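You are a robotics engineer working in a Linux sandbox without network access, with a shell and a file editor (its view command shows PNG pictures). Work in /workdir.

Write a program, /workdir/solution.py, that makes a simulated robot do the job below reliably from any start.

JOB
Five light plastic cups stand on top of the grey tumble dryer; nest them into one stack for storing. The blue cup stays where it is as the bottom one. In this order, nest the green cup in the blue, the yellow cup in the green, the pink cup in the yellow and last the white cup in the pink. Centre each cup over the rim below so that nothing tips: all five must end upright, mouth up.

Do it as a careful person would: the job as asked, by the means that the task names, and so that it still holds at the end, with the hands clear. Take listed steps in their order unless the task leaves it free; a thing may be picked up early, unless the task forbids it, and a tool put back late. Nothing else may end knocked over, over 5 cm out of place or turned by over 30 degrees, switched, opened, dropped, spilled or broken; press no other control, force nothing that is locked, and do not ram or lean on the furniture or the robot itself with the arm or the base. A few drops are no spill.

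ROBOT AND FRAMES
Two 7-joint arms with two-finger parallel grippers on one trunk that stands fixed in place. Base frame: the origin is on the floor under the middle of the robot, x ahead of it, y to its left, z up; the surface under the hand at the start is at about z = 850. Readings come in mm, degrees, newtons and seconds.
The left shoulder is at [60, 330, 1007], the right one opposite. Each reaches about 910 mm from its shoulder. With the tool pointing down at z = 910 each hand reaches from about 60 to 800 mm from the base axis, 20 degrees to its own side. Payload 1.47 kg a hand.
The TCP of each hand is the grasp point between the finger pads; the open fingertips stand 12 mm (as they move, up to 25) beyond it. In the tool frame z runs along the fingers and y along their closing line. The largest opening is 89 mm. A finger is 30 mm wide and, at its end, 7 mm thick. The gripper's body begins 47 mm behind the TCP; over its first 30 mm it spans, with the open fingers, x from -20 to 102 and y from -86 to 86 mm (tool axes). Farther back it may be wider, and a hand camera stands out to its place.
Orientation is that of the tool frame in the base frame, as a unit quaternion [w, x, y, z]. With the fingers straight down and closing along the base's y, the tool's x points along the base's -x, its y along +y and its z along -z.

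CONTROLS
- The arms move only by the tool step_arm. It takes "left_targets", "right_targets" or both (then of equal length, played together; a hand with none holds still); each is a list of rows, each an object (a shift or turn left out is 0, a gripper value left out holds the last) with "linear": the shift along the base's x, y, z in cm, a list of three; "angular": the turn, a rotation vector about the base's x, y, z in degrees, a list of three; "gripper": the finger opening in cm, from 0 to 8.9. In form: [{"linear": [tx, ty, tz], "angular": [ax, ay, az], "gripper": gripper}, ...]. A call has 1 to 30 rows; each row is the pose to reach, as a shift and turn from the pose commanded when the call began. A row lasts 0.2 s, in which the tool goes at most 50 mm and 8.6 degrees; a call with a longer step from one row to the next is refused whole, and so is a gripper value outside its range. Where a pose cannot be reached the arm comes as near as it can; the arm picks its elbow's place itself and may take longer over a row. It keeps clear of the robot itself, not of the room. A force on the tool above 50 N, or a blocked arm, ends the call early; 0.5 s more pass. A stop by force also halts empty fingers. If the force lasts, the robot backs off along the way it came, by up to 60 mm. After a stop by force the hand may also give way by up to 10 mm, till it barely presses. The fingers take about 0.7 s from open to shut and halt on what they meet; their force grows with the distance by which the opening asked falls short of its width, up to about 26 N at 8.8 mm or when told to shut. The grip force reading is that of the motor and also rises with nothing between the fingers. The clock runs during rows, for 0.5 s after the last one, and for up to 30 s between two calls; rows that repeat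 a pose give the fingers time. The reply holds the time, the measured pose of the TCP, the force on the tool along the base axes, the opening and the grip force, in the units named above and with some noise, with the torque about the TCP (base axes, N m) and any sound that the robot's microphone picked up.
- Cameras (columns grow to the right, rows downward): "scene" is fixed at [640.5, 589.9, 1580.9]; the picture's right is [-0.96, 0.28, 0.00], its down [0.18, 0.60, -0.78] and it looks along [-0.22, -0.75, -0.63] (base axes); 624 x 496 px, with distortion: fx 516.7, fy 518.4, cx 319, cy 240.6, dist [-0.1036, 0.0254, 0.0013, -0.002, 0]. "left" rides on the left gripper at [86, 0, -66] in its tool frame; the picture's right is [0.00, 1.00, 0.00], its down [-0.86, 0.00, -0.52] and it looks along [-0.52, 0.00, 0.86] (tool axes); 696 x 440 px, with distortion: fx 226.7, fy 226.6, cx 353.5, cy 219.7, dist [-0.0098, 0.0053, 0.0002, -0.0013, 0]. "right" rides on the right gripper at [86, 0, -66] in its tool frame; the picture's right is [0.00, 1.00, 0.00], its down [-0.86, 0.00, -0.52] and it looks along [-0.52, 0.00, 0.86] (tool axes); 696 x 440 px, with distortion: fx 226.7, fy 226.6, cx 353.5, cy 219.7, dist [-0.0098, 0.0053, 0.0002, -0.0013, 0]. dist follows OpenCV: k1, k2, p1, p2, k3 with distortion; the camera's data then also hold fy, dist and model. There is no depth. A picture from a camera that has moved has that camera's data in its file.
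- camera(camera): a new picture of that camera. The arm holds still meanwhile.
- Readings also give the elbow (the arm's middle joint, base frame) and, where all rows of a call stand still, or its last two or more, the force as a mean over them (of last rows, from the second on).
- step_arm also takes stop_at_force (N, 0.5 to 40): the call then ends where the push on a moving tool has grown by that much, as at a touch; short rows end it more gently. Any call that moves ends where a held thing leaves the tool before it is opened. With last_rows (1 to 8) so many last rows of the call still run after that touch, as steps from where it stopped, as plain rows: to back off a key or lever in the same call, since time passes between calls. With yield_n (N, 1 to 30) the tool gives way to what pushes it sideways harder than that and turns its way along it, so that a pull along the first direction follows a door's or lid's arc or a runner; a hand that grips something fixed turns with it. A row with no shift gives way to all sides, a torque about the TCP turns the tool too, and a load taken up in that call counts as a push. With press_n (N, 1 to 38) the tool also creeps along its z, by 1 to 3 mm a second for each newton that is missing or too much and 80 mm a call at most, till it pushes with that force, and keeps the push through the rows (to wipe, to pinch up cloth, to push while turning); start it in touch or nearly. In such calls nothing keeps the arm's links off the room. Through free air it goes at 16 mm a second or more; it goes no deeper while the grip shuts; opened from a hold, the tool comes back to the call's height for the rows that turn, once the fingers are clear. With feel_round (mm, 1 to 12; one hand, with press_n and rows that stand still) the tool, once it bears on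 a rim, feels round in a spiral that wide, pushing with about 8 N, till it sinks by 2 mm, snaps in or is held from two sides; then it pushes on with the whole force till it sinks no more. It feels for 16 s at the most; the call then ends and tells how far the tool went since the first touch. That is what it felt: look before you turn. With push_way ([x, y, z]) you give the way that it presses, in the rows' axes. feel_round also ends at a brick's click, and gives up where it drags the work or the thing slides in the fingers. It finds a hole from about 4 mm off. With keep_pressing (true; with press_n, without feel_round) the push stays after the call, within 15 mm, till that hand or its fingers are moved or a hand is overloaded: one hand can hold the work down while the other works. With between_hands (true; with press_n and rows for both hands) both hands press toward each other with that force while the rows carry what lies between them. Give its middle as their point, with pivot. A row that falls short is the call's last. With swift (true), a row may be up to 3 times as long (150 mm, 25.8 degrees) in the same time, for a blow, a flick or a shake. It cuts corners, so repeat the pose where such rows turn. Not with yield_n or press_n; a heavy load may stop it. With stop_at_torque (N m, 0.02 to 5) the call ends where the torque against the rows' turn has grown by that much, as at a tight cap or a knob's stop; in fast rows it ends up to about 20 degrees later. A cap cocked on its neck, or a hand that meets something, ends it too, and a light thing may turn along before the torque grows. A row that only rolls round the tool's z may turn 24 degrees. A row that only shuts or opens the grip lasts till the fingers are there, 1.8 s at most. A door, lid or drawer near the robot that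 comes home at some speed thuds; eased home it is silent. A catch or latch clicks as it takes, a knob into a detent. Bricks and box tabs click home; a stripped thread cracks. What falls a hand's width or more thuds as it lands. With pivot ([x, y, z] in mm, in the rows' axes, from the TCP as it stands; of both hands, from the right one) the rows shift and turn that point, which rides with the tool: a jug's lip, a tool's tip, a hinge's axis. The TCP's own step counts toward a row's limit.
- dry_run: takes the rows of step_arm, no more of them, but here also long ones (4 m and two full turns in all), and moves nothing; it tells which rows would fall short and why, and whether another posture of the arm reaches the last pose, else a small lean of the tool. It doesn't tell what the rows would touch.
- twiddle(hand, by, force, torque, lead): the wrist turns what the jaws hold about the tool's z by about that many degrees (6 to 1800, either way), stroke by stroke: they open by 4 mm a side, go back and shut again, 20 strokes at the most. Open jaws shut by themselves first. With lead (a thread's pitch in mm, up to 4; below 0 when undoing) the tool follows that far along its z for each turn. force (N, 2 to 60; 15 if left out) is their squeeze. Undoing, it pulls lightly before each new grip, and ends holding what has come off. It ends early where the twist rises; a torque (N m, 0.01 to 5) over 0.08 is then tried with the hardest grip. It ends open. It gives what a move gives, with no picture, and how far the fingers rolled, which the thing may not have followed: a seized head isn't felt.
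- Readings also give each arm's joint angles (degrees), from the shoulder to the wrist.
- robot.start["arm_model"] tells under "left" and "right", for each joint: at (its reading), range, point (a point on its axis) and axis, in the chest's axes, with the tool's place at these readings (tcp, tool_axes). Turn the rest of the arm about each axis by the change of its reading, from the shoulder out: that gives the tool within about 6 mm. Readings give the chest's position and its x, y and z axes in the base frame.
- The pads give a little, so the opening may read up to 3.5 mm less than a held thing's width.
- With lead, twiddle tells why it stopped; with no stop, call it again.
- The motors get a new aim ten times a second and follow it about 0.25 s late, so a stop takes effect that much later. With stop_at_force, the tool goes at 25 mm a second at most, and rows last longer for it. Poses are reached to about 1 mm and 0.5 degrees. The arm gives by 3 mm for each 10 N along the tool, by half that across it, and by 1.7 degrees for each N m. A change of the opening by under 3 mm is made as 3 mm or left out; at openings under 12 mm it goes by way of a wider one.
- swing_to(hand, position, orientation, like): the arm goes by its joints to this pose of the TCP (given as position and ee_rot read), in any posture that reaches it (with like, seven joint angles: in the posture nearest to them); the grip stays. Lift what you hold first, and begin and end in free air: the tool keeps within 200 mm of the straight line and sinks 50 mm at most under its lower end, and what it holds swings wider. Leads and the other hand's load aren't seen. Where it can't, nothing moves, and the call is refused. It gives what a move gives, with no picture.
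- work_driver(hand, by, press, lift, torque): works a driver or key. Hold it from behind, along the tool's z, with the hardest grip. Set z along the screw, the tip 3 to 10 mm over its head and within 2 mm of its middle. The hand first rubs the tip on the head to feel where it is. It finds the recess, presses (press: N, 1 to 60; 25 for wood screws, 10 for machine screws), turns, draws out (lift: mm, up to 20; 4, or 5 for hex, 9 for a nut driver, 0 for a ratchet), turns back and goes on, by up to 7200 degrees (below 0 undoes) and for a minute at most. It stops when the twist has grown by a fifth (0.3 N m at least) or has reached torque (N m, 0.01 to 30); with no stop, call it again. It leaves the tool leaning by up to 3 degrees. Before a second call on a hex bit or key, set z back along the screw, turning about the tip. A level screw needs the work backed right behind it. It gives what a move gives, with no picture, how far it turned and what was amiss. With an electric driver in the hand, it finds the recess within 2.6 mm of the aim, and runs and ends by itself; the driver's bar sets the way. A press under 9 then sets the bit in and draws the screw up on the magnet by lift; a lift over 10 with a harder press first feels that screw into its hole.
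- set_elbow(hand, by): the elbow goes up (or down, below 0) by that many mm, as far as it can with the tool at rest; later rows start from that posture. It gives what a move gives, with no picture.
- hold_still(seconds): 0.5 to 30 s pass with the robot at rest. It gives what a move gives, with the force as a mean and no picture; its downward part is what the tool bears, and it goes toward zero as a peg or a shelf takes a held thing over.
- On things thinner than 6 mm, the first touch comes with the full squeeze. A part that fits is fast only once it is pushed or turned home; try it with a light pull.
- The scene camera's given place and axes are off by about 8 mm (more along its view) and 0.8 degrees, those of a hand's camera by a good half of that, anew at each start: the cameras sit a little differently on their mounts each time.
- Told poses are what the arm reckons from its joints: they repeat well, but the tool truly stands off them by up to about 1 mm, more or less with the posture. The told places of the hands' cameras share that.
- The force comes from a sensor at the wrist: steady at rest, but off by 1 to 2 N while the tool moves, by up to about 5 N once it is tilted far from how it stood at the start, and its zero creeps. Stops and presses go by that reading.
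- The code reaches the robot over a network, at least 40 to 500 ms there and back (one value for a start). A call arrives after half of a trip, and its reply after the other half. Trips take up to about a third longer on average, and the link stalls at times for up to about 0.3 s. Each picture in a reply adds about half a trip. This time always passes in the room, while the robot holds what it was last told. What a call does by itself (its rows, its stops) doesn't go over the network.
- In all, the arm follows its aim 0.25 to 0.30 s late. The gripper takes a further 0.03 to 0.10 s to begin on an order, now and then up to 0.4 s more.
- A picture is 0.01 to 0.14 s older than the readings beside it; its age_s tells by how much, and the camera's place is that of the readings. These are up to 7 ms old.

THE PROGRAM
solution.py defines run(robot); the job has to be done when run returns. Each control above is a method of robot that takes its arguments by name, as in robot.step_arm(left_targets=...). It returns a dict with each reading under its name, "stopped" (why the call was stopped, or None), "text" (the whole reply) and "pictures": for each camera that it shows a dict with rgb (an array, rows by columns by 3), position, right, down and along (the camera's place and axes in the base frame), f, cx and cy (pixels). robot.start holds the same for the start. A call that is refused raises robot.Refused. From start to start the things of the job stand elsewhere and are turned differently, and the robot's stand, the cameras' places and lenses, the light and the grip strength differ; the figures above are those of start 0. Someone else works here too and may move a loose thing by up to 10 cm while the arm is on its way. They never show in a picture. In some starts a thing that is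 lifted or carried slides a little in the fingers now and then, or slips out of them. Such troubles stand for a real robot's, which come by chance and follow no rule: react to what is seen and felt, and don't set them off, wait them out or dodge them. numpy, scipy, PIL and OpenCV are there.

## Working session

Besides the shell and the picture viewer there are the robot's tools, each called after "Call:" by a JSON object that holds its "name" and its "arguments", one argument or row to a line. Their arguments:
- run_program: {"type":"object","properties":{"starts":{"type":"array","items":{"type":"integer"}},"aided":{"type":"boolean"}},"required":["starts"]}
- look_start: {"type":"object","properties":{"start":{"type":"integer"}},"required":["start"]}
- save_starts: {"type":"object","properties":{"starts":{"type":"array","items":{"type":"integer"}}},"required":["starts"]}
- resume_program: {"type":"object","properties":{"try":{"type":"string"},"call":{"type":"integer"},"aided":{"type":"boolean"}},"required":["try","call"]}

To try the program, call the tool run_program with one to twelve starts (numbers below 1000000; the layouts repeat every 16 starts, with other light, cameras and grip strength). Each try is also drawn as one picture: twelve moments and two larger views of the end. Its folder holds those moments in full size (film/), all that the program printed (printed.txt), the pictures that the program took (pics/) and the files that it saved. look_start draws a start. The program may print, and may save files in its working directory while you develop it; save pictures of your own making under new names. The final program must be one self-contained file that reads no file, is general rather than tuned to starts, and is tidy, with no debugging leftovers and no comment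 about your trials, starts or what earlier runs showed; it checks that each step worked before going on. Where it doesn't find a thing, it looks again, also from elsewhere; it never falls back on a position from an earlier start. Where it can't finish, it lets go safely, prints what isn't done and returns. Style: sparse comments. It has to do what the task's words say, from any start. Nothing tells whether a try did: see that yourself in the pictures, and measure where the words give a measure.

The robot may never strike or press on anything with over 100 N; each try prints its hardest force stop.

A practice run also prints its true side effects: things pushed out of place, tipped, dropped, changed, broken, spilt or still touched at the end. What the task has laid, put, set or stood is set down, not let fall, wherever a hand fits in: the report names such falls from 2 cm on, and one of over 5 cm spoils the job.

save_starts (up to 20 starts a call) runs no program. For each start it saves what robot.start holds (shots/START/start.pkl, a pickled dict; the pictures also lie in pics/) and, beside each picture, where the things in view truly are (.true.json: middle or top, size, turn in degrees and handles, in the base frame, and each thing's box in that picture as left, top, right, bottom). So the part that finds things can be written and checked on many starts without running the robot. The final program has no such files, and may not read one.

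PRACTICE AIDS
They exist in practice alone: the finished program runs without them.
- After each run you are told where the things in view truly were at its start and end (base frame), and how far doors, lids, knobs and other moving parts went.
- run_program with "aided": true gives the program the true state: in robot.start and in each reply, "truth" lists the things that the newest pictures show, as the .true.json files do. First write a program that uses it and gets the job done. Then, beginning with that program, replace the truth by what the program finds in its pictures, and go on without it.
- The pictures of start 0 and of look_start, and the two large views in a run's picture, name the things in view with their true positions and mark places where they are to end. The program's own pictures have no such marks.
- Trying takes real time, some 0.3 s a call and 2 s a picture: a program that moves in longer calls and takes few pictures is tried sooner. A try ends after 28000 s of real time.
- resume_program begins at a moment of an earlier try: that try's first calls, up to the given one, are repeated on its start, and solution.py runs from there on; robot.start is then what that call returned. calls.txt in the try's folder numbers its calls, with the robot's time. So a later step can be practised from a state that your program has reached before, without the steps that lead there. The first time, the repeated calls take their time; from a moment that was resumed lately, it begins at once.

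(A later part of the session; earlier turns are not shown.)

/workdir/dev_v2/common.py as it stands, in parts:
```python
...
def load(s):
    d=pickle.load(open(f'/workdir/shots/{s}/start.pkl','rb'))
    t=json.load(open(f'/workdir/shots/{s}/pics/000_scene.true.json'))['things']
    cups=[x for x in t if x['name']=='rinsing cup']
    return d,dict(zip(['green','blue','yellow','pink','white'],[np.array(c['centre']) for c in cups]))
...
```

```bash
cd /workdir && cat dev/p1.py
```

```text
"""Nest five plastic cups on the dryer top: green, yellow, pink and white into the blue one."""
from contextlib import suppress

import cv2
import numpy as np
from scipy.spatial.distance import cdist
from scipy.spatial.transform import Rotation

ORDER = ("blue", "green", "yellow", "pink", "white")
HUE = {"blue": -74.0, "green": 142.0, "yellow": 88.0, "pink": 12.0}
HANDS = ("left", "right")
UP = np.array([0.0, 0.0, 1.0])

# Lengths are in mm.
TOP_Z, TOP_SIDE = 850.0, 580.0
CUP_HEIGHT, RIM_RADIUS, LIP_RADIUS, TAPER, FILLET = 88.0, 36.35, 34.0, 0.072, 5.0
NEST_STEP, GRIP_HEIGHT, LIFT = 52.5, 74.0, 60.0
SINK = CUP_HEIGHT - NEST_STEP
PART_WEIGHT, PART_ERROR = np.array([1, 1, 0.5, 1]), np.array([1, 0.5, 0.5, 1])
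# How far a cup in each state is expected to stray between two looks: sideways, in height, in degrees.
FREEDOM = {"standing": (1, 0.05, 0.02), "lying": (5, 0.3, 10), "nested": (1, 0.2, 0.1),
           "held": (2, 2, 0.7), "unsure": (8, 8, 6)}
BLOOM = 0.2  # pixels by which a cup looks larger than it is


def unit(v):
    return v / np.maximum(np.linalg.norm(v, axis=-1, keepdims=True), 1e-9)


def dot(a, b):
    return np.einsum("...i,...i->...", a, b)


def turn(rotvec):
    rotvec = np.asarray(rotvec, float)
    return Rotation.from_rotvec(rotvec.reshape(-1, 3)).as_matrix().reshape(rotvec.shape + (3,))


def turn_between(first, second):
    step = second @ np.swapaxes(first, -1, -2)
    return Rotation.from_matrix(step.reshape(-1, 3, 3)).as_rotvec().reshape(step.shape[:-1])


def heading(degrees):
    a = np.radians(degrees)
    return np.stack([np.cos(a), np.sin(a), np.zeros_like(a)], -1)


def bearing(v):
    return np.degrees(np.arctan2(v[..., 1], v[..., 0]))


def wall_radius(height):
    return RIM_RADIUS - TAPER * (CUP_HEIGHT - height)


# ---------------------------------------------------------------- seeing

class Cup:
    def __init__(self, colour, foot, axis=UP, state="standing"):
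        self.colour = colour
        self.foot = np.array(foot, float)
        self.axis = np.array(axis, float)
        self.state = state

    def copy(self):
        return Cup(self.colour, self.foot, self.axis, self.state)

    def at(self, height):
        return self.foot + height * self.axis

    @property
    def rim(self):
        return self.at(CUP_HEIGHT)

    @property
    def waist(self):
        return self.at(GRIP_HEIGHT)

    @property
    def lean(self):
        return np.degrees(np.arccos(np.clip(self.axis[2], -1, 1)))

    def distance(self, points):
        offset = points - self.foot
        h = offset @ self.axis
        out = np.sqrt(np.maximum(dot(offset, offset) - h * h, 0)) - RIM_RADIUS
        end = np.maximum(h - CUP_HEIGHT, -h)
        return np.sqrt(np.maximum(out, 0) ** 2 + np.maximum(end, 0) ** 2) + np.minimum(np.maximum(out, end), 0)

    def hides(self, points, eye):
        start, ray = points - self.foot, eye - points
        h, rise = start @ self.axis, ray @ self.axis
        rise = np.where(np.abs(rise) < 1e-6, 1e-6, rise)
        ends = np.sort([-h / rise, (CUP_HEIGHT + 1 - h) / rise], axis=0)
        side, drift = start - h[..., None] * self.axis, ray - rise[..., None] * self.axis
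        t = np.clip(-dot(side, drift) / (dot(drift, drift) + 1e-9), np.maximum(ends[0], 0), np.minimum(ends[1], 1))
        gap = np.linalg.norm(side + t[..., None] * drift, axis=-1) - wall_radius(h + t * rise)
        return (ends[1] > 0) & (ends[0] < 1) & (gap < 2.5)


class View:
    """One picture. `mount` is the camera's lasting pose error, `drift` that of this picture alone."""

    def __init__(self, name, picture, mount, balls, radii):
        self.name, self.picture, self.mount = name, picture, mount
        self.balls, self.radii = balls, radii
        self.drift = np.zeros(6)
        self.axes = Rotation.from_matrix([picture["right"], picture["down"], picture["along"]]).as_matrix()
        self.lab = cv2.cvtColor(np.asarray(picture["rgb"], np.float32) / 255, cv2.COLOR_RGB2Lab)
        self.lab = cv2.GaussianBlur(self.lab, (0, 0), 0.6)

    @property
    def eye(self):
        return self.picture["position"] + (self.mount + self.drift)[:3] @ self.axes

    def project(self, points):
        p = self.picture
        q = (points - self.eye) @ (turn((self.mount + self.drift)[3:] @ self.axes) @ self.axes.T)
        depth = np.maximum(q[..., 2], 1.0)
        x, y = np.clip(q[..., 0] / depth, -2, 2), np.clip(q[..., 1] / depth, -2, 2)
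        k1, k2, p1, p2, k3 = p.get("dist", np.zeros(5))
        r2 = x * x + y * y
        gain = 1 + r2 * (k1 + r2 * (k2 + r2 * k3))
        u = p["cx"] + p["f"] * (x * gain + 2 * p1 * x * y + p2 * (r2 + 2 * x * x))
        v = p["cy"] + p.get("fy", p["f"]) * (y * gain + p1 * (r2 + 2 * y * y) + 2 * p2 * x * y)
        rows, columns = self.lab.shape[:2]
        return u, v, (q[..., 2] > 20) & (u > 2) & (u < columns - 3) & (v > 2) & (v < rows - 3)

    def colours(self, points):
        u, v, inside = self.project(points)
        flat = np.zeros((-(-u.size // 1024) * 1024, 2), np.float32)
        flat[:u.size, 0], flat[:u.size, 1] = u.ravel(), v.ravel()
        lab = cv2.remap(self.lab, flat.reshape(-1, 1024, 2), None, cv2.INTER_LINEAR)
        return lab.reshape(-1, 3)[:u.size].reshape(u.shape + (3,)), inside

    def pixel_size(self, points):
        offset = points - self.eye
        return np.maximum(offset @ self.axes[2], 20) / self.picture["f"]

    def sees(self, points, cups=()):
        eye = self.eye
        reach = np.linalg.norm(points - eye, axis=-1, keepdims=True)
        balls = self.balls - eye
        along = unit(points - eye) @ balls.T
        covered = (dot(balls, balls) - along ** 2 < self.radii ** 2) & (along > 0) & (along < reach)
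        seen = self.project(points)[2] & ~covered.any(-1)
        for cup in cups:
            seen &= ~cup.hides(points, eye)
        return seen


def likeness(lab, colour):
    """Rises from any background into a cup of that colour."""
    if colour == "white":
        return lab[..., 0] - 1.5 * np.hypot(lab[..., 1], lab[..., 2])
    c, s = heading(HUE[colour])[:2]
    return lab[..., 1] * c + lab[..., 2] * s - 0.7 * np.abs(lab[..., 2] * c - lab[..., 1] * s)


def has_colour(lab, colour):
    chroma = np.hypot(lab[..., 1], lab[..., 2])
    if colour == "white":
        return (chroma < 13) & (lab[..., 0] > 18)
    c, s = heading(HUE[colour])[:2]
    return (chroma > (24 if colour == "yellow" else 11)) & (lab[..., 1] * c + lab[..., 2] * s > 0.93 * chroma)


def outline(foot, axis, eye, n):
    """Points of the silhouettes of cups: points, outward normals, which ones count, and their part
    (0 rim, 1 side, 2 foot, 3 the near lip against the inside)."""
    foot, axis = foot[..., None, :], axis[..., None, :]
    eye_height = dot(eye - foot, axis)
    toward = eye - foot - eye_height[..., None] * axis + 1e-6
    far = np.linalg.norm(toward, axis=-1)
    first = unit(toward)
    second = np.cross(axis, first)
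    graze = (RIM_RADIUS + (eye_height - CUP_HEIGHT) * TAPER) / far
    ring = (np.arange(4 * n) + 0.5) * np.pi / (2 * n)
    heights = np.linspace(FILLET + 3, CUP_HEIGHT - 4, n)

    def radial(angle):
        return np.cos(angle)[..., None] * first + np.sin(angle)[..., None] * second

    def facing(point, tangent, outward):
        normal = unit(np.cross(tangent, point - eye))
        return normal * np.sign(dot(normal, outward))[..., None]

    out = radial(ring)
    rim = foot + CUP_HEIGHT * axis + RIM_RADIUS * out
    rim_normal = facing(rim, np.cross(axis, out), out + axis)
    rim_on = (np.cos(ring) > graze) != (eye_height > CUP_HEIGHT)
    lip = foot + CUP_HEIGHT * axis + LIP_RADIUS * out
    lip_normal = facing(lip, np.cross(axis, out), axis - out)
    lip_on = (np.cos(ring) > 0.3 + 0.5 * graze) & (graze < 1.05) & (eye_height > CUP_HEIGHT + 0.25 * far)

    out = radial(np.arccos(np.clip(graze, -1, 1)) * np.repeat([1, -1], n))
    heights = np.tile(heights, 2)[:, None]
    side = foot + heights * axis + wall_radius(heights) * out
    side_normal = unit(out - TAPER * axis)
    side_on = np.broadcast_to(np.abs(graze) < 0.95, side.shape[:-1])

    out = radial(ring[::2] + np.pi / (4 * n))
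    core = foot + FILLET * axis + (wall_radius(FILLET) - FILLET) * out
    foot_normal = facing(core, np.cross(axis, out), out - axis)
    foot_on = (dot(foot_normal, axis) < -2 * TAPER) & (dot(foot_normal, out) > 0)

    return (np.concatenate([rim, side, core + FILLET * foot_normal, lip], -2),
            np.concatenate([rim_normal, side_normal, foot_normal, lip_normal], -2),
            np.concatenate([rim_on, side_on, foot_on, lip_on], -1),
            np.repeat([0, 1, 2, 3], [4 * n, 2 * n, 2 * n, 4 * n]))


def edges(view, cup, cups, window):
    """For the visible outline points: point, normal, pixel size, offset of the edge (px), its weight."""
    points, normals, on, part = outline(cup.foot, cup.axis, view.eye, 16)
    on = on & view.sees(points, [other for other in cups if other.colour != cup.colour])
    if cup.state == "nested":
        on &= points[:, 2] > cup.foot[2] + SINK
    points, normals, part = points[on], normals[on], part[on]
    if len(points) < 8:
        return None
    size = np.maximum(view.pixel_size(points), 0.9)
    steps = np.arange(-window - 1.5, window + 1.51, 0.5)
    lab, inside = view.colours(points[:, None] + (size[:, None] * steps)[..., None] * normals[:, None])
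    level = np.where(part[:, None] == 3, lab[..., 0], likeness(lab, cup.colour))
    fall = level[:, :-4] - level[:, 4:]
    if cup.colour == "white":
        contrast = np.linalg.norm((lab[:, :-4] - lab[:, 4:]) * [0.6, 1.5, 1.5], axis=-1)
        fall = np.where(part[:, None] == 3, fall, np.maximum(fall, contrast))
    fall = fall * (has_colour(lab[:, :-4], cup.colour) & inside[:, :-4] & inside[:, 4:])
    steps = steps[2:-2]
    rank = np.sqrt(np.maximum(fall, 0)) * np.exp(-0.35 * (steps / window) ** 2)
    peak = (fall[:, 1:-1] >= fall[:, :-2]) & (fall[:, 1:-1] >= fall[:, 2:])
    best = 1 + np.argmax(rank[:, 1:-1] * peak, axis=1)
    before, top, after = (fall[np.arange(len(best)), best + k] for k in (-1, 0, 1))
    offset = steps[best] - BLOOM + 0.5 * np.clip(0.5 * (after - before) / np.maximum(2 * top - before - after, 1e-3), -0.5, 0.5)
    weight = np.clip((top - 2.5) / 6, 0, 1) * peak.any(axis=1)
    return points, normals, size, offset, weight, part


def support(view, cup, cups):
    """How many outline points are in sight, and how many of them lie on an edge."""
    found = edges(view, cup, cups, 3)
    if found is None:
        return 0, 0.0
    _, _, size, offset, weight, _ = found
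    return len(offset), float(np.sum(weight * (np.abs(offset) < 1.0 + 0.5 / size)))


def agreement(views, cup, cups):
    """Share of the visible outline that the pictures bear out; None if too little is in sight."""
    counts = np.array([support(view, cup, cups) for view in views])
    if counts[:, 0].sum() < 25:
        return None
    return counts[:, 1].sum() / counts[:, 0].sum()


def fit(views, cups, others=(), windows=(5, 3, 2, 2), calibrate=False):
    """Moves the cups, and if asked the camera mounts, until the outlines lie on the pictures' edges."""
    mounts = {view.name: view.mount for view in views} if calibrate else {}
    slot = {name: 6 * (len(cups) + len(views) + i) for i, name in enumerate(mounts)}
    total = 6 * (len(cups) + len(views) + len(mounts))
    before = [cup.copy() for cup in cups]
    for window in windows:
        found = [(i, j, edges(view, cup, list(cups) + list(others), window))
                 for i, cup in enumerate(cups) for j, view in enumerate(views)]
        blocks, misses, weights = [np.zeros((0, total))], [[]], [[]]
        for i, j, edge in found:
            if edge is None:
                continue
            points, normals, size, offset, weight, part = edge
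            view, block = views[j], np.zeros((len(points), total))
            block[:, 6 * i:6 * i + 6] = np.hstack([normals, np.cross(points - cups[i].waist, normals)])
            camera = -np.hstack([normals @ view.axes.T, np.cross(points - view.eye, normals) @ view.axes.T])
            block[:, 6 * (len(cups) + j):][:, :6] = camera
            if calibrate:
                block[:, slot[view.name]:][:, :6] = camera
            blocks.append(block / size[:, None])
            misses.append(offset)
            weights.append(weight * PART_WEIGHT[part] / (1 + (PART_ERROR[part] / size) ** 2))
        rows, misses, weights = np.vstack(blocks), np.concatenate(misses), np.concatenate(weights)

        spread, pull = np.ones(total), np.zeros(total)
        for i, (cup, old) in enumerate(zip(cups, before)):
            across, up, tilt = FREEDOM[cup.state]
            across = 50 if calibrate else max(across, 0.8 * np.linalg.norm(old.waist - cup.waist))
            spread[6 * i:6 * i + 6] = np.r_[across, across, up, np.radians([tilt] * 3)]
            pull[6 * i:6 * i + 6] = np.r_[old.waist - cup.waist, np.cross(cup.axis, old.axis)]
        for j, view in enumerate(views):
            k = 6 * (len(cups) + j)
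            loose = 0.4 if calibrate else 1.0
            spread[k:k + 6], pull[k:k + 6] = loose * np.repeat([0.7, 0.0015], 3), -view.drift
        for name, k in slot.items():
            spread[k:k + 6] = np.repeat([8, 0.014] if name == "scene" else [4, 0.007], 3)
            pull[k:k + 6] = -mounts[name]

        step, scale = np.zeros(total), 0.25 * window + 0.1
        for attempt in range(5):
            trust = weights / (1 + ((misses - rows @ step) / (scale if attempt else 3 * scale)) ** 2) / (1.5 * scale) ** 2
            information = rows.T @ (rows * trust[:, None]) + np.diag(spread ** -2)
            step = np.linalg.solve(information, rows.T @ (trust * misses) + pull / spread ** 2)

        for i, cup in enumerate(cups):
            waist = cup.waist + step[6 * i:6 * i + 3]
            cup.axis = turn(step[6 * i + 3:6 * i + 6]) @ cup.axis
            if cup.state == "lying":
                cup.axis = unit(unit(cup.axis * [1, 1, 0]) + TAPER * UP)
            cup.foot = cup.foot + waist - cup.waist
        for j, view in enumerate(views):
            view.drift += step[6 * (len(cups) + j):][:6]
        for name, k in slot.items():
            mounts[name] += step[k:k + 6]


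def rate(view, colour, feet, axes, cups, margin):
    """For many guessed poses: outline points in sight, and the evidence for an edge along them."""
    points, normals, on = (array[:, :32] for array in outline(feet, axes, view.eye, 4)[:3])
    gap = np.maximum(margin, 1.5 * view.pixel_size(points))[..., None] * normals
    inner, outer = view.colours(points - gap)[0], view.colours(points + gap)[0]
    fall = likeness(inner, colour) - likeness(outer, colour)
    if colour == "white":
        fall = np.maximum(fall, -0.3 * fall)
    on = on & view.sees(points, cups)
    return on.sum(-1), np.sum(on * has_colour(inner, colour) * np.clip(fall / 16, 0, 1), -1)


def guesses(views, colour, places, cups=(), fallen=False, margin=4.0, count=3):
    """The likeliest poses of a cup at rest over the given places: standing, or else on its side or mouth."""
    for cup in cups:
        if cup.state != "held":
            places = places[cup.distance(places + 40 * UP) > 20]
    likely = np.zeros(len(places), bool)
    for view in views:
        for shift in np.vstack([np.zeros(3), 22 * heading(np.arange(0, 360, 90))]):
            lab, inside = view.colours(places + shift + (35 if fallen else 60) * UP)
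            likely |= inside & has_colour(lab, colour)
    places = places[likely]
    if fallen:
        ways = np.vstack([unit(heading(np.arange(0, 360, 20)) + TAPER * UP), -UP])
        rests = np.where(ways[:, 2:] > 0, wall_radius(44), 44) * UP - 44 * ways
    else:
        ways, rests = UP[None], np.zeros((1, 3))
    feet, axes = (places[:, None] + rests).reshape(-1, 3), np.tile(ways, (len(places), 1))
    score = np.zeros(len(feet))
    for k in range(0, len(feet), 3000):
        part = slice(k, k + 3000)
        seen, evidence = np.sum([rate(view, colour, feet[part], axes[part], cups, margin) for view in views], axis=0)
        score[part] = evidence / (seen + 6)
    found = []
    while len(found) < count and len(score) and score.max() > 0.1:
        k = np.argmax(score)
        found.append(Cup(colour, feet[k], axes[k], "lying" if abs(axes[k, 2]) < 0.5 else "standing"))
        score[np.linalg.norm(feet - feet[k], axis=1) < (35 if fallen else 20)] = 0
    return found


def best_of(views, candidates, others):
    """Fits each candidate and returns the one that the pictures bear out best, with that share of its outline."""
    best, best_share = None, 0.0
    drifts = [view.drift.copy() for view in views]
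    for cup in candidates:
        fit(views, [cup], others, (8, 5, 3, 2))
        seen, borne = np.sum([support(view, cup, others) for view in views], axis=0)
        for view, drift in zip(views, drifts):
            view.drift = drift.copy()
        if borne / (seen + 12) > best_share:
            best, best_share = cup, borne / (seen + 12)
    return best, best_share


def grid(low, high, pitch):
    x, y = np.meshgrid(np.arange(low[0], high[0], pitch), np.arange(low[1], high[1], pitch), indexing="ij")
    return np.stack([x, y, np.full(x.shape, TOP_Z)], -1)


class Room:
    """The dryer top as a rectangle, with the wall and the counter that stand along two of its sides."""

    def __init__(self, views, cups):
        pitch = 5.0
        centre = np.mean([cup.foot for cup in cups], axis=0)
        places = grid(centre - 700, centre + 700, pitch)
        near = np.min([np.linalg.norm(places - cup.foot, axis=-1) for cup in cups], axis=0) < 85
        votes, counts = np.zeros((2,) + places.shape[:2])
        looks = np.zeros(places.shape[:2] + (2,))
        for view in views:
            lab, seen = view.colours(places)[0], view.sees(places, cups)
            if np.sum(seen & near) < 100:
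                continue
            light = lab[..., 0] / np.percentile(lab[seen & near][:, 0], 65)
            chroma = np.linalg.norm((lab - np.median(lab[seen & near], axis=0))[..., 1:], axis=-1)
            votes += seen * np.where((chroma < 6) & (light > 0.55) & (light < 1.25), 1, -1)
            looks += seen[..., None] * np.stack([light, chroma], -1)
            counts += seen
        grey = (votes / np.maximum(counts, 1)).astype(np.float32)
        looks /= np.maximum(counts, 1)[..., None]

        middle, best = (np.array(grey.shape) - 1) / 2, -np.inf
        boxes = [(2 * round((TOP_SIDE / 2 + extra) / pitch) + 1,) * 2 for extra in (-60, 0, 40)]
        for angle in np.arange(0, 90, 1.5):
            turned = cv2.warpAffine(grey, cv2.getRotationMatrix2D(tuple(middle[::-1]), -angle, 1), grey.shape[::-1])
            core, top, around = (cv2.boxFilter(turned, -1, box, normalize=False, borderType=cv2.BORDER_CONSTANT)
                                 for box in boxes)
            score = 2 * top - 0.7 * core - around
            if score.max() > best:
                best, self.angle = score.max(), angle
                cell = np.array(np.unravel_index(np.argmax(score), score.shape)) - middle
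                self.centre = places.mean((0, 1)) + pitch * cell @ self.ways[:2]
        self.half = np.full(4, TOP_SIDE / 2)
        self.sharpen(views, cups)

        def beyond(k):
            strip = self.side(k, np.linspace(40, 130, 8)[:, None]) - places[0, 0]
            i, j = np.round(strip[..., :2] / pitch).astype(int).clip(0, min(grey.shape) - 1).reshape(-1, 2).T
            known = counts[i, j] > 0
            return np.median(looks[i, j][known], axis=0) if known.any() else np.array([1.0, 15.0])

        # The wall is pale, the wooden counter on the next side is coloured, and the robot stands behind neither.
        light, chroma = np.array([beyond(k) for k in range(4)]).T
        behind = np.array([100.0 * (self.past(np.zeros(3), k) > 0) for k in range(4)])
        self.wall = int(np.argmax(20 * light - 0.5 * chroma - behind + np.roll(chroma - behind, -1)))
        self.counter = (self.wall + 1) % 4

    @property
    def ways(self):
        return heading(self.angle + 90.0 * np.arange(4))

    def side(self, k, outside):
        along = np.linspace(-0.45, 0.45, 40)[:, None] * TOP_SIDE * self.ways[(k + 1) % 4]
        return self.centre + along + (self.half[k] + np.asarray(outside))[..., None] * self.ways[k]

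    def sharpen(self, views, cups):
        for window in (36, 18, 12):
            steps, rows, misses = np.arange(-window - 3, window + 3.1), [], []
            for k in range(4):
                for view in views:
                    points = self.side(k, steps[:, None])
                    lab = view.colours(points)[0]
                    change = np.linalg.norm((lab[6:] - lab[:-6]) * [1, 2, 2], axis=-1)
                    first = np.argmax(change > 0.5 * change.max(0), axis=0)
                    good = view.sees(points[[0, -1]], cups).all(0) & (change.max(0) > 8) & (first > 0)
                    lever = np.cross(points[0] - self.centre, self.ways[k])[:, 2:] / 300
                    rows.append(np.hstack([np.tile(np.eye(4)[k], (len(lever), 1)), lever])[good])
                    misses.append(steps[first + 6][good])
            rows, misses, step = np.vstack(rows), np.concatenate(misses), np.zeros(5)
            for _ in range(6):
                trust = 1 / (1 + ((misses - rows @ step) / (window / 3)) ** 2)
                step = np.linalg.solve(rows.T @ (rows * trust[:, None]) + np.eye(5), rows.T @ (trust * misses))
            self.half += step[:4]
            self.angle += np.degrees(step[4] / 300)

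    def past(self, points, k):
        """How far points lie beyond side k of the top."""
        return (points - self.centre) @ self.ways[k % 4] - self.half[k % 4]

    def inside(self, points):
        return -np.max([self.past(points, k) for k in range(4)], axis=0)

    def places(self, pitch):
        places = grid(self.centre - 450, self.centre + 450, pitch).reshape(-1, 3)
        return places[self.inside(places) > 0]

    def distance(self, points):
        """To the wall with its door frame, to what hangs on the wall, and to the things on the counter."""
        def corner(*gaps):
            return np.linalg.norm(np.maximum(gaps, 0), axis=0) + np.minimum(np.max(gaps, axis=0), 0)

        to_wall, past_end = -self.past(points, self.wall), self.past(points, self.counter + 2)
        wall = corner(to_wall, past_end - 100)
        hung = corner(to_wall - 90, past_end + 40, 1400 - points[..., 2])
        things = corner(65 - self.past(points, self.counter), self.past(points, self.wall + 2) + 40)
        return np.min([wall, hung, things], axis=0)
```

```bash
cd /workdir && cat dev/p2.py; cat dev/dbg.py; cat dev/inj_drop.py; cat dev/t_plan.py; cat dev/sum.sh
```

```text
# ---------------------------------------------------------------- arms

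def mirrored(balls):
    return [[x, side * y, z, r] for x, y, z, r in balls for side in ((1, -1) if y else (1,))]


# Balls (x, y, z, radius) that cover the open hand, in the tool frame.
FINGER_BALLS = mirrored([[8, 49, 7, 9], [-8, 49, 7, 9], [8, 51, -10, 10], [-8, 51, -10, 10], [0, 53, -28, 17],
                         [0, 66, -47, 14], [0, 76, -65, 12], [0, 62, -76, 12]])
PALM_BALLS = mirrored([[3, 32, -68, 27], [3, 0, -68, 27], [0, 20, -105, 37], [0, 15, -138, 39], [0, 0, -170, 44],
                       [-44, 0, -92, 20], [-44, 0, -110, 20]])
CAMERA_BALLS = [[95, 0, -81, 22], [62, 0, -103, 13]]
HAND_BALLS = np.array(FINGER_BALLS + PALM_BALLS + CAMERA_BALLS, float)
LINK_RADII = np.array([58, 58, 56, 54, 52, 54, 50, 50, 48, 48, 46, 44, 42, 42, 44, 46, 45, 43, 43], float)
RADII = np.r_[LINK_RADII, HAND_BALLS[:, 3]]
LOAD_HEIGHTS, LOAD_RADII = np.array([[24.0], [62.0]]), np.array([39.0, 45.0])
RANDOM = np.random.default_rng(0)


def tool_axes(pose):
    """A pose is x, y, z, azimuth, tilt, roll. Untilted, the fingers point down, the camera toward the azimuth."""
    angles = pose.reshape(-1, 6)[:, [3, 5, 4]] * [1, 1, -1]
    axes = Rotation.from_euler("ZXY", angles, degrees=True).as_matrix() * [1, -1, -1]
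    return axes.reshape(pose.shape[:-1] + (3, 3))


def pose_of(position, axes, near):
    azimuth, roll, tilt = Rotation.from_matrix(axes * [1, -1, -1]).as_euler("ZXY", degrees=True) * [1, 1, -1]
    return np.r_[position, near + (azimuth - near + 180) % 360 - 180, tilt, roll]


def shifted(pose, up=0.0, back=0.0):
    """Moved within the plane that parts the fingers."""
    forward, closing = heading(pose[..., 3]), tool_axes(pose)[..., 1]
    pose = pose.copy()
    pose[..., :3] += np.asarray(up)[..., None] * np.cross(closing, forward) - np.asarray(back)[..., None] * forward
    return pose


def steps_between(start, goal, mm, degrees):
    way = goal - start
    return np.maximum(np.linalg.norm(way[..., :3], axis=-1) / mm, np.linalg.norm(way[..., 3:], axis=-1) / degrees)


class Arm:
    """Kinematics of one arm, for many postures at once (radians)."""

    def __init__(self, model, reading):
        chest, origin = np.array(reading["chest axes"], float), np.array(reading["chest position"], float)
        self.points = np.array(model["point"]) @ chest + origin
        self.axes = unit(np.array(model["axis"]) @ chest)
        self.tcp = np.array(model["tcp"]) @ chest + origin
        self.tool = Rotation.from_matrix((np.array(model["tool_axes"]) @ chest).T).as_matrix()
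        self.zero = np.radians(model["at"])
        self.low, self.high = np.radians(model["range"]).T
        self.shoulder = self.points[0]
        self.span = np.linalg.norm(self.points[[3, 4]] - self.points[[0, 3]], axis=1).sum() - 3
        self.outward = np.sign(self.shoulder[1])

    def frames(self, q):
        turns = turn((q - self.zero)[..., None] * self.axes)
        rotation, shift = np.tile(np.eye(3), (len(q), 1, 1)), np.zeros((len(q), 3))
        points, axes = np.empty((len(q), 7, 3)), np.empty((len(q), 7, 3))
        for i in range(7):
            points[:, i], axes[:, i] = rotation @ self.points[i] + shift, rotation @ self.axes[i]
            rotation = rotation @ turns[:, i]
            shift = points[:, i] - rotation @ self.points[i]
        return points, axes, rotation @ self.tcp + shift, rotation @ self.tool

    @staticmethod
    def columns(frames):
        points, axes, tcp, _ = frames
        return np.concatenate([np.cross(axes, tcp[:, None] - points), 300 * axes], -1)

    def reach(self, q, position, rotation):
        """The least joint motion to nearby poses, as the controller makes it, and what is left of the way."""
        for last in (False, False, True):
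            frames = self.frames(q)
            error = np.hstack([position - frames[2], 300 * turn_between(frames[3], rotation)])
            if last:
                return q, frames, np.linalg.norm(error, axis=1)
            columns = self.columns(frames)
            gram = np.swapaxes(columns, 1, 2) @ columns + 25 * np.eye(6)
            change = (columns @ np.linalg.solve(gram, error[..., None]))[..., 0]
            q = q + change / np.maximum(1, np.abs(change).max(1, keepdims=True) / 0.4)

    def swivel(self, q, amount):
        """Postures that leave the tool in place and swing the elbow inward, by that much joint travel."""
        frames = points, axes, tcp, tool = self.frames(q)
        idle = np.linalg.svd(self.columns(frames))[0][..., 6]
        elbow = np.sum(idle[:, :3, None] * np.cross(axes[:, :3], points[:, 3:4] - points[:, :3]), axis=1)
        inward = self.outward * np.cross(points[:, 4] - points[:, 0], points[:, 3] - points[:, 0])
        return self.reach(q + idle * (np.sign(dot(elbow, inward)) * amount)[:, None], tcp, tool)[0]

    def balls(self, frames):
        points, axes, tcp, tool = frames
        shoulder, upper, elbow, wrist, flange = (points[:, i] for i in (0, 2, 3, 4, 6))
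        up = unit(upper - shoulder)
        fore = axes[:, 4] * np.sign(dot(axes[:, 4], wrist - elbow))[:, None]
        knee = wrist - fore * dot(wrist - elbow, fore)[:, None]
        back = -tool[:, :, 2]
        heel = flange + back * dot(wrist - flange, back)[:, None]
        a2, a4, a6 = (self.outward * axes[:, i] for i in (1, 3, 5))
        links = [shoulder, shoulder - 95 * a2, shoulder - 85 * a2 + 95 * up, shoulder + 160 * up, shoulder + 230 * up,
                 elbow, elbow + 72 * a4, elbow + 75 * a4 + 50 * fore, (elbow + knee) / 2 + 42 * a4 + 65 * fore,
                 knee + 85 * fore, knee + 135 * fore, knee + 185 * fore, wrist - 110 * fore + 32 * a6,
                 wrist - 55 * fore + 60 * a6, wrist + 62 * a6, wrist, heel, (heel + flange) / 2,
                 (wrist + heel) / 2 - 15 * back]
        hand = tcp[:, None] + HAND_BALLS[:, :3] @ np.swapaxes(tool, 1, 2)
        return np.concatenate([np.stack(links, 1), hand], 1)


class Rehearsal:
    """Plays many variants of a motion on the arm's model. `risk` prices the nearness of obstacles and
    limits, `effort` the joint travel, and `margin` is the smallest gap met."""

    WANTED = np.array([45, 30, 32, 70, 30, 25, 25, 30])

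    def __init__(self, hand, other, room, count):
        self.arm, self.room, self.other = hand.arm, room, other.balls
        self.q, self.pose = np.tile(hand.q, (count, 1)), np.tile(hand.pose, (count, 1))
        self.risk, self.effort, self.margin = np.zeros(count), np.zeros(count), np.full(count, np.inf)
        self.path = []

    @property
    def cost(self):
        return self.risk + 0.4 * self.effort

    def gaps(self, q, frames, miss, cups, load):
        points, _, tcp, tool = frames
        balls, radii = self.arm.balls(frames), RADII
        if load is not None:
            balls = np.concatenate([balls, tcp[:, None] + load @ np.swapaxes(tool, 1, 2)], 1)
            radii = np.r_[radii, LOAD_RADII]
        moving, moving_radii = balls[:, 3:], radii[3:]
        to_cups = np.min([cup.distance(moving) for cup in cups] + [np.full(moving.shape[:2], 500)], axis=0)
        to_other = (cdist(moving.reshape(-1, 3), self.other) - RADII).min(1).reshape(len(q), -1)
        to_self = np.linalg.norm(balls[:, len(LINK_RADII):, None] - balls[:, None, [0, 3, 5]], axis=-1).min(2) - 56
        leeway = np.where(moving_radii < 18, 2.0, 1.0)  # the fingers may pass nearer than the bulky parts
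        return np.stack([(self.room.distance(balls) - radii).min(1),
                         ((moving[..., 2] - TOP_Z - moving_radii) * leeway).min(1),
                         ((to_cups - moving_radii) * leeway).min(1),
                         (to_other - moving_radii).min(1),
                         (to_self - radii[len(LINK_RADII):]).min(1),
                         self.arm.span - np.linalg.norm(points[:, 4] - points[:, 0], axis=1),
                         np.degrees(np.minimum(q - self.arm.low, self.arm.high - q)).min(1),
                         40 - 10 * miss], 1)

    def record(self, postures, cups, load=None):
        gaps = np.array([self.gaps(q, frames, miss, cups, load) for q, frames, miss in postures])
        lack = (np.maximum(self.WANTED - gaps, 0) / 10) ** 2
        self.risk += np.sum(lack.max(0) + lack.mean(0), axis=1) + 10 * np.maximum(-gaps.min((0, 2)), 0)
        self.margin = np.minimum(self.margin, gaps.min((0, 2)))
        self.last = np.minimum(getattr(self, 'last', 999), gaps.min(0))  # dbg
        for q, _, _ in postures:
            self.effort += np.linalg.norm(q - self.q, axis=1)
            self.q = q

    def exposure(self, start, end):
        """A cup is best carried no higher than it must be, and well within the top's edges."""
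        way = np.linspace(start, end, 5)
        height = np.maximum(way[..., 2] - TOP_Z - GRIP_HEIGHT - LIFT, 0) / 100
        brink = np.maximum(140 - self.room.inside(way), 0) / 100
        return np.linalg.norm(end - start, axis=1) / 100 * np.mean(0.8 * height + brink ** 2 * (0.5 + height), axis=0)

    def swivel(self, amount, cups):
        q, postures, count = self.q, [], 1 + int(np.abs(amount).max() / 0.25)
        for _ in range(count):
            q = self.arm.swivel(q, amount / count)
            postures.append((q, self.arm.frames(q), np.zeros(len(q))))
        self.record(postures, cups)

    def go(self, goal, cups, load=None):
        goal = goal + np.zeros_like(self.pose)
        q, postures, count = self.q, [], 1 + int(steps_between(self.pose, goal, 45, 12).max())
        for share in np.arange(1, count + 1) / count:
            pose = self.pose + share * (goal - self.pose)
            postures.append(self.arm.reach(q, pose[:, :3], tool_axes(pose)))
            q = postures[-1][0]
        self.record(postures, cups, load)
        if load is not None:
            self.risk += self.exposure(self.pose[:, :3], goal[:, :3])
        self.pose = goal
        self.path.append(goal)

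    def go_round(self, goal, share, shift, cups, load=None):
        """To the goal by way of a point that share along the line and shifted from it."""
        via = self.pose + share * (goal - self.pose)
        via[:, :shift.shape[1]] += shift
        if load is None:
            via[:, 2] = np.maximum(self.pose[:, 2], goal[..., 2]) + shift[:, 2]
        else:
            via[:, 2] = self.pose[:, 2] + np.abs(shift[:, 2])
        self.effort += np.linalg.norm(shift, axis=1) / 150
        self.go(via, cups, load)
        self.go(goal, cups, load)


def search(play, mean, spread, count=90, rounds=5):
    """Cross-entropy search for the numbers whose rehearsal costs least. Returns them with that rehearsal."""
    best = mean = np.array(mean, float)
    spread = np.array(spread, float)
    for _ in range(rounds):
        trials = mean + spread * RANDOM.normal(size=(count, len(mean)))
        trials[0], trials[1] = best, mean
        rehearsal = play(trials)
        elite = trials[np.argsort(rehearsal.cost)[:count // 8]]
        best, mean, spread = elite[0], elite.mean(0), 0.3 * spread + 0.7 * elite.std(0)
    return best, play(best[None])


import pickle, copy
np.set_printoptions(precision=1, suppress=True, linewidth=200)
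DBG = {"truth": None, "t": 0, "n": 0, "call": 0}


def log(*a):
    line = " ".join(str(x) for x in (f"[{DBG['call']} {DBG['t']:.0f}s]",) + a)
    with open("log.txt", "a") as f:
        f.write(" ".join(line.split()) + "\n")


def report(job, views, missing):
    DBG["n"] += 1
    truth = [t for t in (DBG["truth"] or []) if t["name"] == "rinsing cup"]
    out = []
    for cup in job.all_but():
        share = agreement(views, cup, job.all_but())
        text = f"{cup.colour[0]}:{'-' if share is None else round(share, 2)}"
        if truth:
            t = min(truth, key=lambda t: np.linalg.norm(np.array(t["centre"]) - cup.at(44)))
            d = cup.at(44) - np.array(t["centre"])
            text += f"({d[0]:.1f},{d[1]:.1f},{d[2]:.1f})" if np.linalg.norm(d) < 45 else "(?)"
            if cup.state != "standing":
                text += f"L{cup.lean:.1f}/{t.get('tilt')}"
        out.append(text)
    log("obs", DBG["n"], "".join(v.name[0] for v in views), *out, list(missing) or "")
    pickle.dump(dict(views=[(v.name, v.picture, v.mount.copy(), v.balls, v.radii, v.drift.copy()) for v in views],
                     cups=[copy.deepcopy(c.__dict__) for c in job.all_but()], truth=truth, room=job.room.__dict__),
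                open(f"obs{DBG['n']:02d}.pkl", "wb"))


class Spy:
    def __init__(self, robot):
        self.robot, self.start, self.Refused = robot, robot.start, robot.Refused
        DBG["truth"] = robot.start.get("truth")

    def __getattr__(self, name):
        def call(**k):
            DBG["call"] += 1
            try:
                r = getattr(self.robot, name)(**k)
            except self.robot.Refused as e:
                log("REFUSED", name, e)
                raise
            if r.get("truth"):
                DBG["truth"] = r["truth"]
            DBG["t"] = r.get("t", DBG["t"])
            if r.get("stopped"):
                log("STOP", r["stopped"][:90], "at", r.get("left_position"), r.get("right_position"), "grip before", DBG.get("grip"))
            if "left_grasp_force" in r:
                DBG["grip"] = (r["left_grasp_force"], r["right_grasp_force"])
            for word in ("thud", "click", "sound", "short"):
                if word in r.get("text", "") and name != "camera":
                    log("TEXT", word)
                    break
            return r
        return call


_run = run


def run(robot):
    _run(Spy(robot))


INJ = {"done": set(), "rng": None, "armed": None}
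_play, _carry = Hand.play, Job.carry


def carry(self, hand, aim, numbers):
    if INJ["rng"] is None:
        INJ["rng"] = np.random.default_rng(int(abs(self.robot.start["left_position"][0]) * 1000) + SEED)
    if aim == "nest" and self.height not in INJ["done"]:
        INJ["done"].add(self.height)
        INJ["armed"] = int(INJ["rng"].integers(2))
    return _carry(self, hand, aim, numbers)


def play(self, poses, opening=None, **options):
    if INJ["armed"] is None or not self.cup or opening is not None or options:
        return _play(self, poses, opening, **options)
    if INJ["armed"] > 0:
        INJ["armed"] -= 1
        return _play(self, poses, opening, **options)
    INJ["armed"] = None
    k = int(INJ["rng"].integers(len(poses)))
    poses = poses[:k + 3]
    turns = np.degrees(turn_between(tool_axes(self.pose), tool_axes(poses)))
    rows = [{"linear": ((pose - self.pose)[:3] / 10).tolist(), "angular": angular.tolist()} for pose, angular in zip(poses, turns)]
    rows = [dict(row, gripper=8.9 if i >= k else self.opening / 10) for i, row in enumerate(rows)]
    self.follow(self.robot.step_arm(**{self.name + "_targets": rows}), poses[-1])
    log("INJECT drop", self.cup.colour, self.cup.foot)
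    return "injected drop"


Hand.play, Job.carry = play, carry
import sys,time; sys.path.insert(0,'/workdir/dev')
from common import *
exec(open('/workdir/dev/p1.py').read()+open('/workdir/dev/p2.py').read()+open('/workdir/dev/p3.py').read())
np.set_printoptions(precision=1,suppress=True,linewidth=200)
V=False
def log(*a):
    if V and a[0] in('plan','carry'): print(' '.join(' '.join(map(str,a)).split()))
rooms=pickle.load(open('/workdir/dev/rooms.pkl','rb'))
class Mock:
    class Refused(Exception): pass
    def __init__(s,r):
        s.start=r; s.arm={h:Arm(r['arm_model'][h],r) for h in HANDS}; s.q={h:np.radians([r[h+'_joint angles']]) for h in HANDS}
        s.cmd={h:[x[0] for x in s.arm[h].frames(s.q[h])[2:]] for h in HANDS}; s.job=None; s.worst=np.full(8,1e3)
    def reply(s):
        r={'stopped':None}
        for h in HANDS:
            f=s.arm[h].frames(s.q[h]); r[h+'_position']=f[2][0]; r[h+'_ee_rot']=np.roll(Rotation.from_matrix(f[3][0]).as_quat(),1); r[h+'_joint angles']=np.degrees(s.q[h][0]); r[h+'_grip_width']=73.
        return r
    def step_arm(s,**k):
        for h in HANDS:
            if h+'_targets' in k:
                p,R=s.cmd[h]; rows=k[h+'_targets']; assert len(rows)<=30
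                last=(p,R)
                for row in rows:
                    c=[p+10*np.array(row['linear']),turn(np.radians(row['angular']))@R]
                    assert np.linalg.norm(c[0]-last[0])<50 and np.degrees(np.linalg.norm(turn_between(last[1],c[1])))<8.6
                    last=c
                    s.q[h]=s.arm[h].reach(s.q[h],c[0][None],c[1][None])[0]
                s.cmd[h]=c
        return s.reply()
    def swing_to(s,hand,position,orientation,like):
        s.q[hand]=np.radians([like]); return s.reply()
def simulate(job,c,aims):
    cup=job.cups[c]
    aim,hand,numbers,reh=job.plan(cup,aims)
    hover,poise,grasp=job.approach(cup,aim,numbers[4:8])
    hand.swivel(worthwhile(numbers[0])); hand.move(reh.path[0][0],hover,poise,grasp); hand.hold(cup); hand.move(shifted(grasp,LIFT))
    n=job.carry(hand,aim,numbers[8:])
    target,lean=job.goal(aim,hand.cup_axis,n); seat=hand.bringing(target,lean)
    hand.move(shifted(seat,LIFT),seat)
    cup.state={'nest':'nested','stand':'standing','lay':'lying'}[aim]
    job.release(hand); job.park()
    return f'{aim}/{hand.name[0]} t{numbers[5]:.0f} r{numbers[6]:.0f} h{numbers[7]:.0f} z{abs(n[3]):.0f} m{reh.margin[0]:.0f} risk{reh.risk[0]:.0f} |'
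def setup(s):
    r,t=load(s%16)
    m=Mock(r); job=Job(m); job.room=Room.__new__(Room); job.room.__dict__=rooms[s%16]
    job.cups={c:Cup(c,t[c]*[1,1,0]+[0,0,850]) for c in ORDER}
    job.park()
    return job
def aims_for(cup): return ("nest", "stand") if cup.lean < 30 else ("stand", "lay") if cup.lean < 150 else ("lay",)
if __name__=='__main__':
  args=sys.argv[1:]
  if args[0]=='v': V=True; args=args[1:]
  mode=args[0]
  for s in map(int,args[1:]):
    t0=time.time(); rng=np.random.default_rng(s); job=setup(s); out=[]
    try:
      if mode=='job':
        if s>=16:
            c=ORDER[rng.integers(5)]
            while True:
                p=job.cups[c].foot+heading(rng.uniform(0,360))*rng.uniform(50,100)
                if job.room.inside(p)>40 and min(np.linalg.norm(o.foot-p) for o in job.all_but(c))>85: break
            job.cups[c].foot=p; out+=['moved',c,p]
        for c in ORDER[1:]:
            for k in range(3):
                out.append(simulate(job,c,aims_for(job.cups[c])))
                if job.cups[c].state=='nested': break
            job.height+=1
      else:
        k=3 if mode=='case' else rng.integers(1,5); c=ORDER[k]
        for i in range(1,k): job.cups[ORDER[i]]=Cup(ORDER[i],job.cups['blue'].at(NEST_STEP*i),UP,'nested')
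        job.height=k
        while True:
            p=job.cups[c].foot+rng.uniform(0,.4)*(job.cups['blue'].foot-job.cups[c].foot)+heading(rng.uniform(0,360))*rng.uniform(20,110); h=rng.uniform(0,360)
            if mode=='case': p=np.array([866,-348,850.]); h=-8
            ax=unit(heading(h)+TAPER*UP); cup=Cup(c,p+33.2*UP-44*ax,ax,'lying')
            if mode=='inv': cup=Cup(c,p+88*UP,-UP)
            if job.room.inside(p)>40 and min(o.distance(cup.at(np.array([[20],[68]]))).min() for o in job.all_but(c))>40: break
        job.cups[c]=cup; out+=[c,p[:2].round(),round(h)]
        for k in range(4):
            out.append(simulate(job,c,aims_for(job.cups[c])))
            if job.cups[c].state=='nested': break
    except Setback as e: out.append('SETBACK '+str(e))
    print(s,*out,round(time.time()-t0),flush=True)
#!/bin/bash
for d in /workdir/runs/$(printf %03d $1)_start${2:-*}; do echo "== $(basename $d)"; grep -E "SETBACK|slip|find|low share|depth|REFUSED|TEXT|gripped|STOP" $d/log.txt | grep -v "changed by as much" | cut -c1-200 | tr '\n' ';' | sed 's/;/; /g'; echo; done
```

```bash
cd /workdir && sed -n 312,330p dev/p3.py; cp -r dev dev_v3 2>/dev/null; ls runs | tail -20; cat dev/common.py
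```

```text
                hand.parked = True

    def crowding(self, colour, places):
        """How much the room falls short that a cup needs there to be set down and taken up again."""
        gaps = [other.distance(places + 40 * UP) - 15 for other in self.all_but(colour)] + [self.room.inside(places)]
        return np.maximum(100 - np.array(gaps), 0)

    def free_place(self, colour, hand):
        if colour == ORDER[0]:
            return self.home
        places = self.room.places(15)
        reach = np.linalg.norm((places - hand.arm.shoulder)[:, :2], axis=1)
        return places[np.argmin(np.sum(self.crowding(colour, places) ** 2, axis=0) + (reach - 480) ** 2 / 9
                                + np.sum((places - HANDY) ** 2, axis=1) / 36)]

    def goal(self, aim, cup_axis, numbers):
        """Where the foot is to go, and the lean there, to nest a cup or to stand or lay it on the top."""
        if aim == "nest":
            return self.stack[-1].at(NEST_STEP), 0.0
013_start53
013_start54
013_start55
014_start0
014_start1
014_start13
014_start4
014_start7
014_start9
018_start0
018_start1
018_start10
018_start12
018_start13
018_start3
018_start4
018_start8
019_start10
020_start10
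021_start10
import pickle, json, numpy as np, cv2
def load(s):
    d=pickle.load(open(f'/workdir/shots/{s}/start.pkl','rb'))
    t=json.load(open(f'/workdir/shots/{s}/pics/000_scene.true.json'))['things']
    cups=[x for x in t if x['name']=='rinsing cup']
    return d,dict(zip(['green','blue','yellow','pink','white'],[np.array(c['centre']) for c in cups]))
def proj(c,P):
    R=np.array([c['right'],c['down'],c['along']]);q=(P-c['position'])@R.T
    z=np.maximum(q[...,2],1e-3);x=q[...,0]/z;y=q[...,1]/z
    k1,k2,p1,p2,k3=c['dist'];r2=np.minimum(x*x+y*y,9)
    g=1+k1*r2+k2*r2*r2+k3*r2**3
    return np.stack([c['cx']+c['f']*(x*g+2*p1*x*y+p2*(r2+2*x*x)),c['cy']+c['fy']*(y*g+p1*(r2+2*y*y)+2*p2*x*y)],-1)
def ortho(c,z=850,res=3):
    xs=np.arange(1300,100,-res);ys=np.arange(700,-700,-res)
    X,Y=np.meshgrid(xs,ys,indexing='ij')
    uv=proj(c,np.stack([X,Y,np.full(X.shape,z)],-1)).astype(np.float32)
    return cv2.remap(c['rgb'],uv[...,0],uv[...,1],cv2.INTER_LINEAR)
```

```bash
cd /workdir && sed -n 292,314p dev/p3.py; python3 - <<'E'
import pickle, numpy as np
r=pickle.load(open('dev/rooms.pkl','rb'))
for i in range(16):
    d=r[i]; print(i, np.round(d['centre']), round(d['angle']), np.round(d['half']), d['wall'], d['counter'])
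E
```

```text
            rehearsal.swivel(worthwhile(numbers[:, 0]), self.all_but())
            rehearsal.go_round(goal + numbers[:, 1:7], 0.4, numbers[:, 7:], self.all_but())
            rehearsal.risk += np.sum((numbers[:, 1:7] / [50, 50, 50, 20, 12, 1]) ** 2, axis=1)
            return rehearsal

        spread = np.array([0.3, 25, 25, 25, 8, 5, 0, 50, 50, 40, 20, 12])
        numbers, rehearsal = search(play, np.zeros(12), spread, 60, 4)
        if rehearsal.margin[0] < 15:
            numbers, rehearsal = search(play, numbers, 1.5 * spread, 120, 6)
        log("travel", hand.name, numbers, rehearsal.risk, rehearsal.last[0].round(), rehearsal.effort)
        if rehearsal.margin[0] < 0:
            raise Setback(f"the {hand.name} hand has no free way")
        hand.swivel(worthwhile(numbers[0]))
        hand.move(*[pose[0] for pose in rehearsal.path])
        log("q err", np.degrees(hand.q - rehearsal.q[0]))

    def park(self):
        for hand in self.hands:
            if not hand.parked:
                self.travel(hand, PARK * [1, hand.arm.outward, 1, hand.arm.outward, 1, 1])
                hand.parked = True

    def crowding(self, colour, places):
0 [ 606. -161.  850.] 0 [301. 296. 292. 272.] 3 0
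1 [815. -39. 850.] 0 [266. 294. 306. 299.] 0 1
2 [690. -39. 850.] 45 [303. 297. 293. 274.] 3 0
3 [689. -41. 850.] 45 [298. 300. 294. 269.] 3 0
4 [ 655. -113.  850.] 0 [301. 296. 294. 273.] 3 0
5 [ 615. -163.  850.] 90 [297. 299. 272. 297.] 2 3
6 [798. -29. 850.] 0 [281. 290. 293. 303.] 0 1
7 [689. -36. 850.] 44 [293. 299. 299. 272.] 3 0
8 [699.  34. 850.] 45 [289. 301. 303. 267.] 3 0
9 [ 658. -162.  850.] 0 [299. 296. 296. 272.] 3 0
10 [ 710. -162.  850.] 0 [297. 299. 296. 274.] 3 0
11 [ 616. -168.  850.] 0 [294. 299. 301. 270.] 3 0
12 [686. -34. 850.] 45 [292. 296. 298. 273.] 3 0
13 [ 818. -137.  850.] 0 [269. 298. 308. 294.] 0 1
14 [ 759. -110.  850.] 45 [294. 296. 295. 270.] 3 0
15 [757. -36. 850.] 45 [294. 297. 297. 271.] 3 0
```

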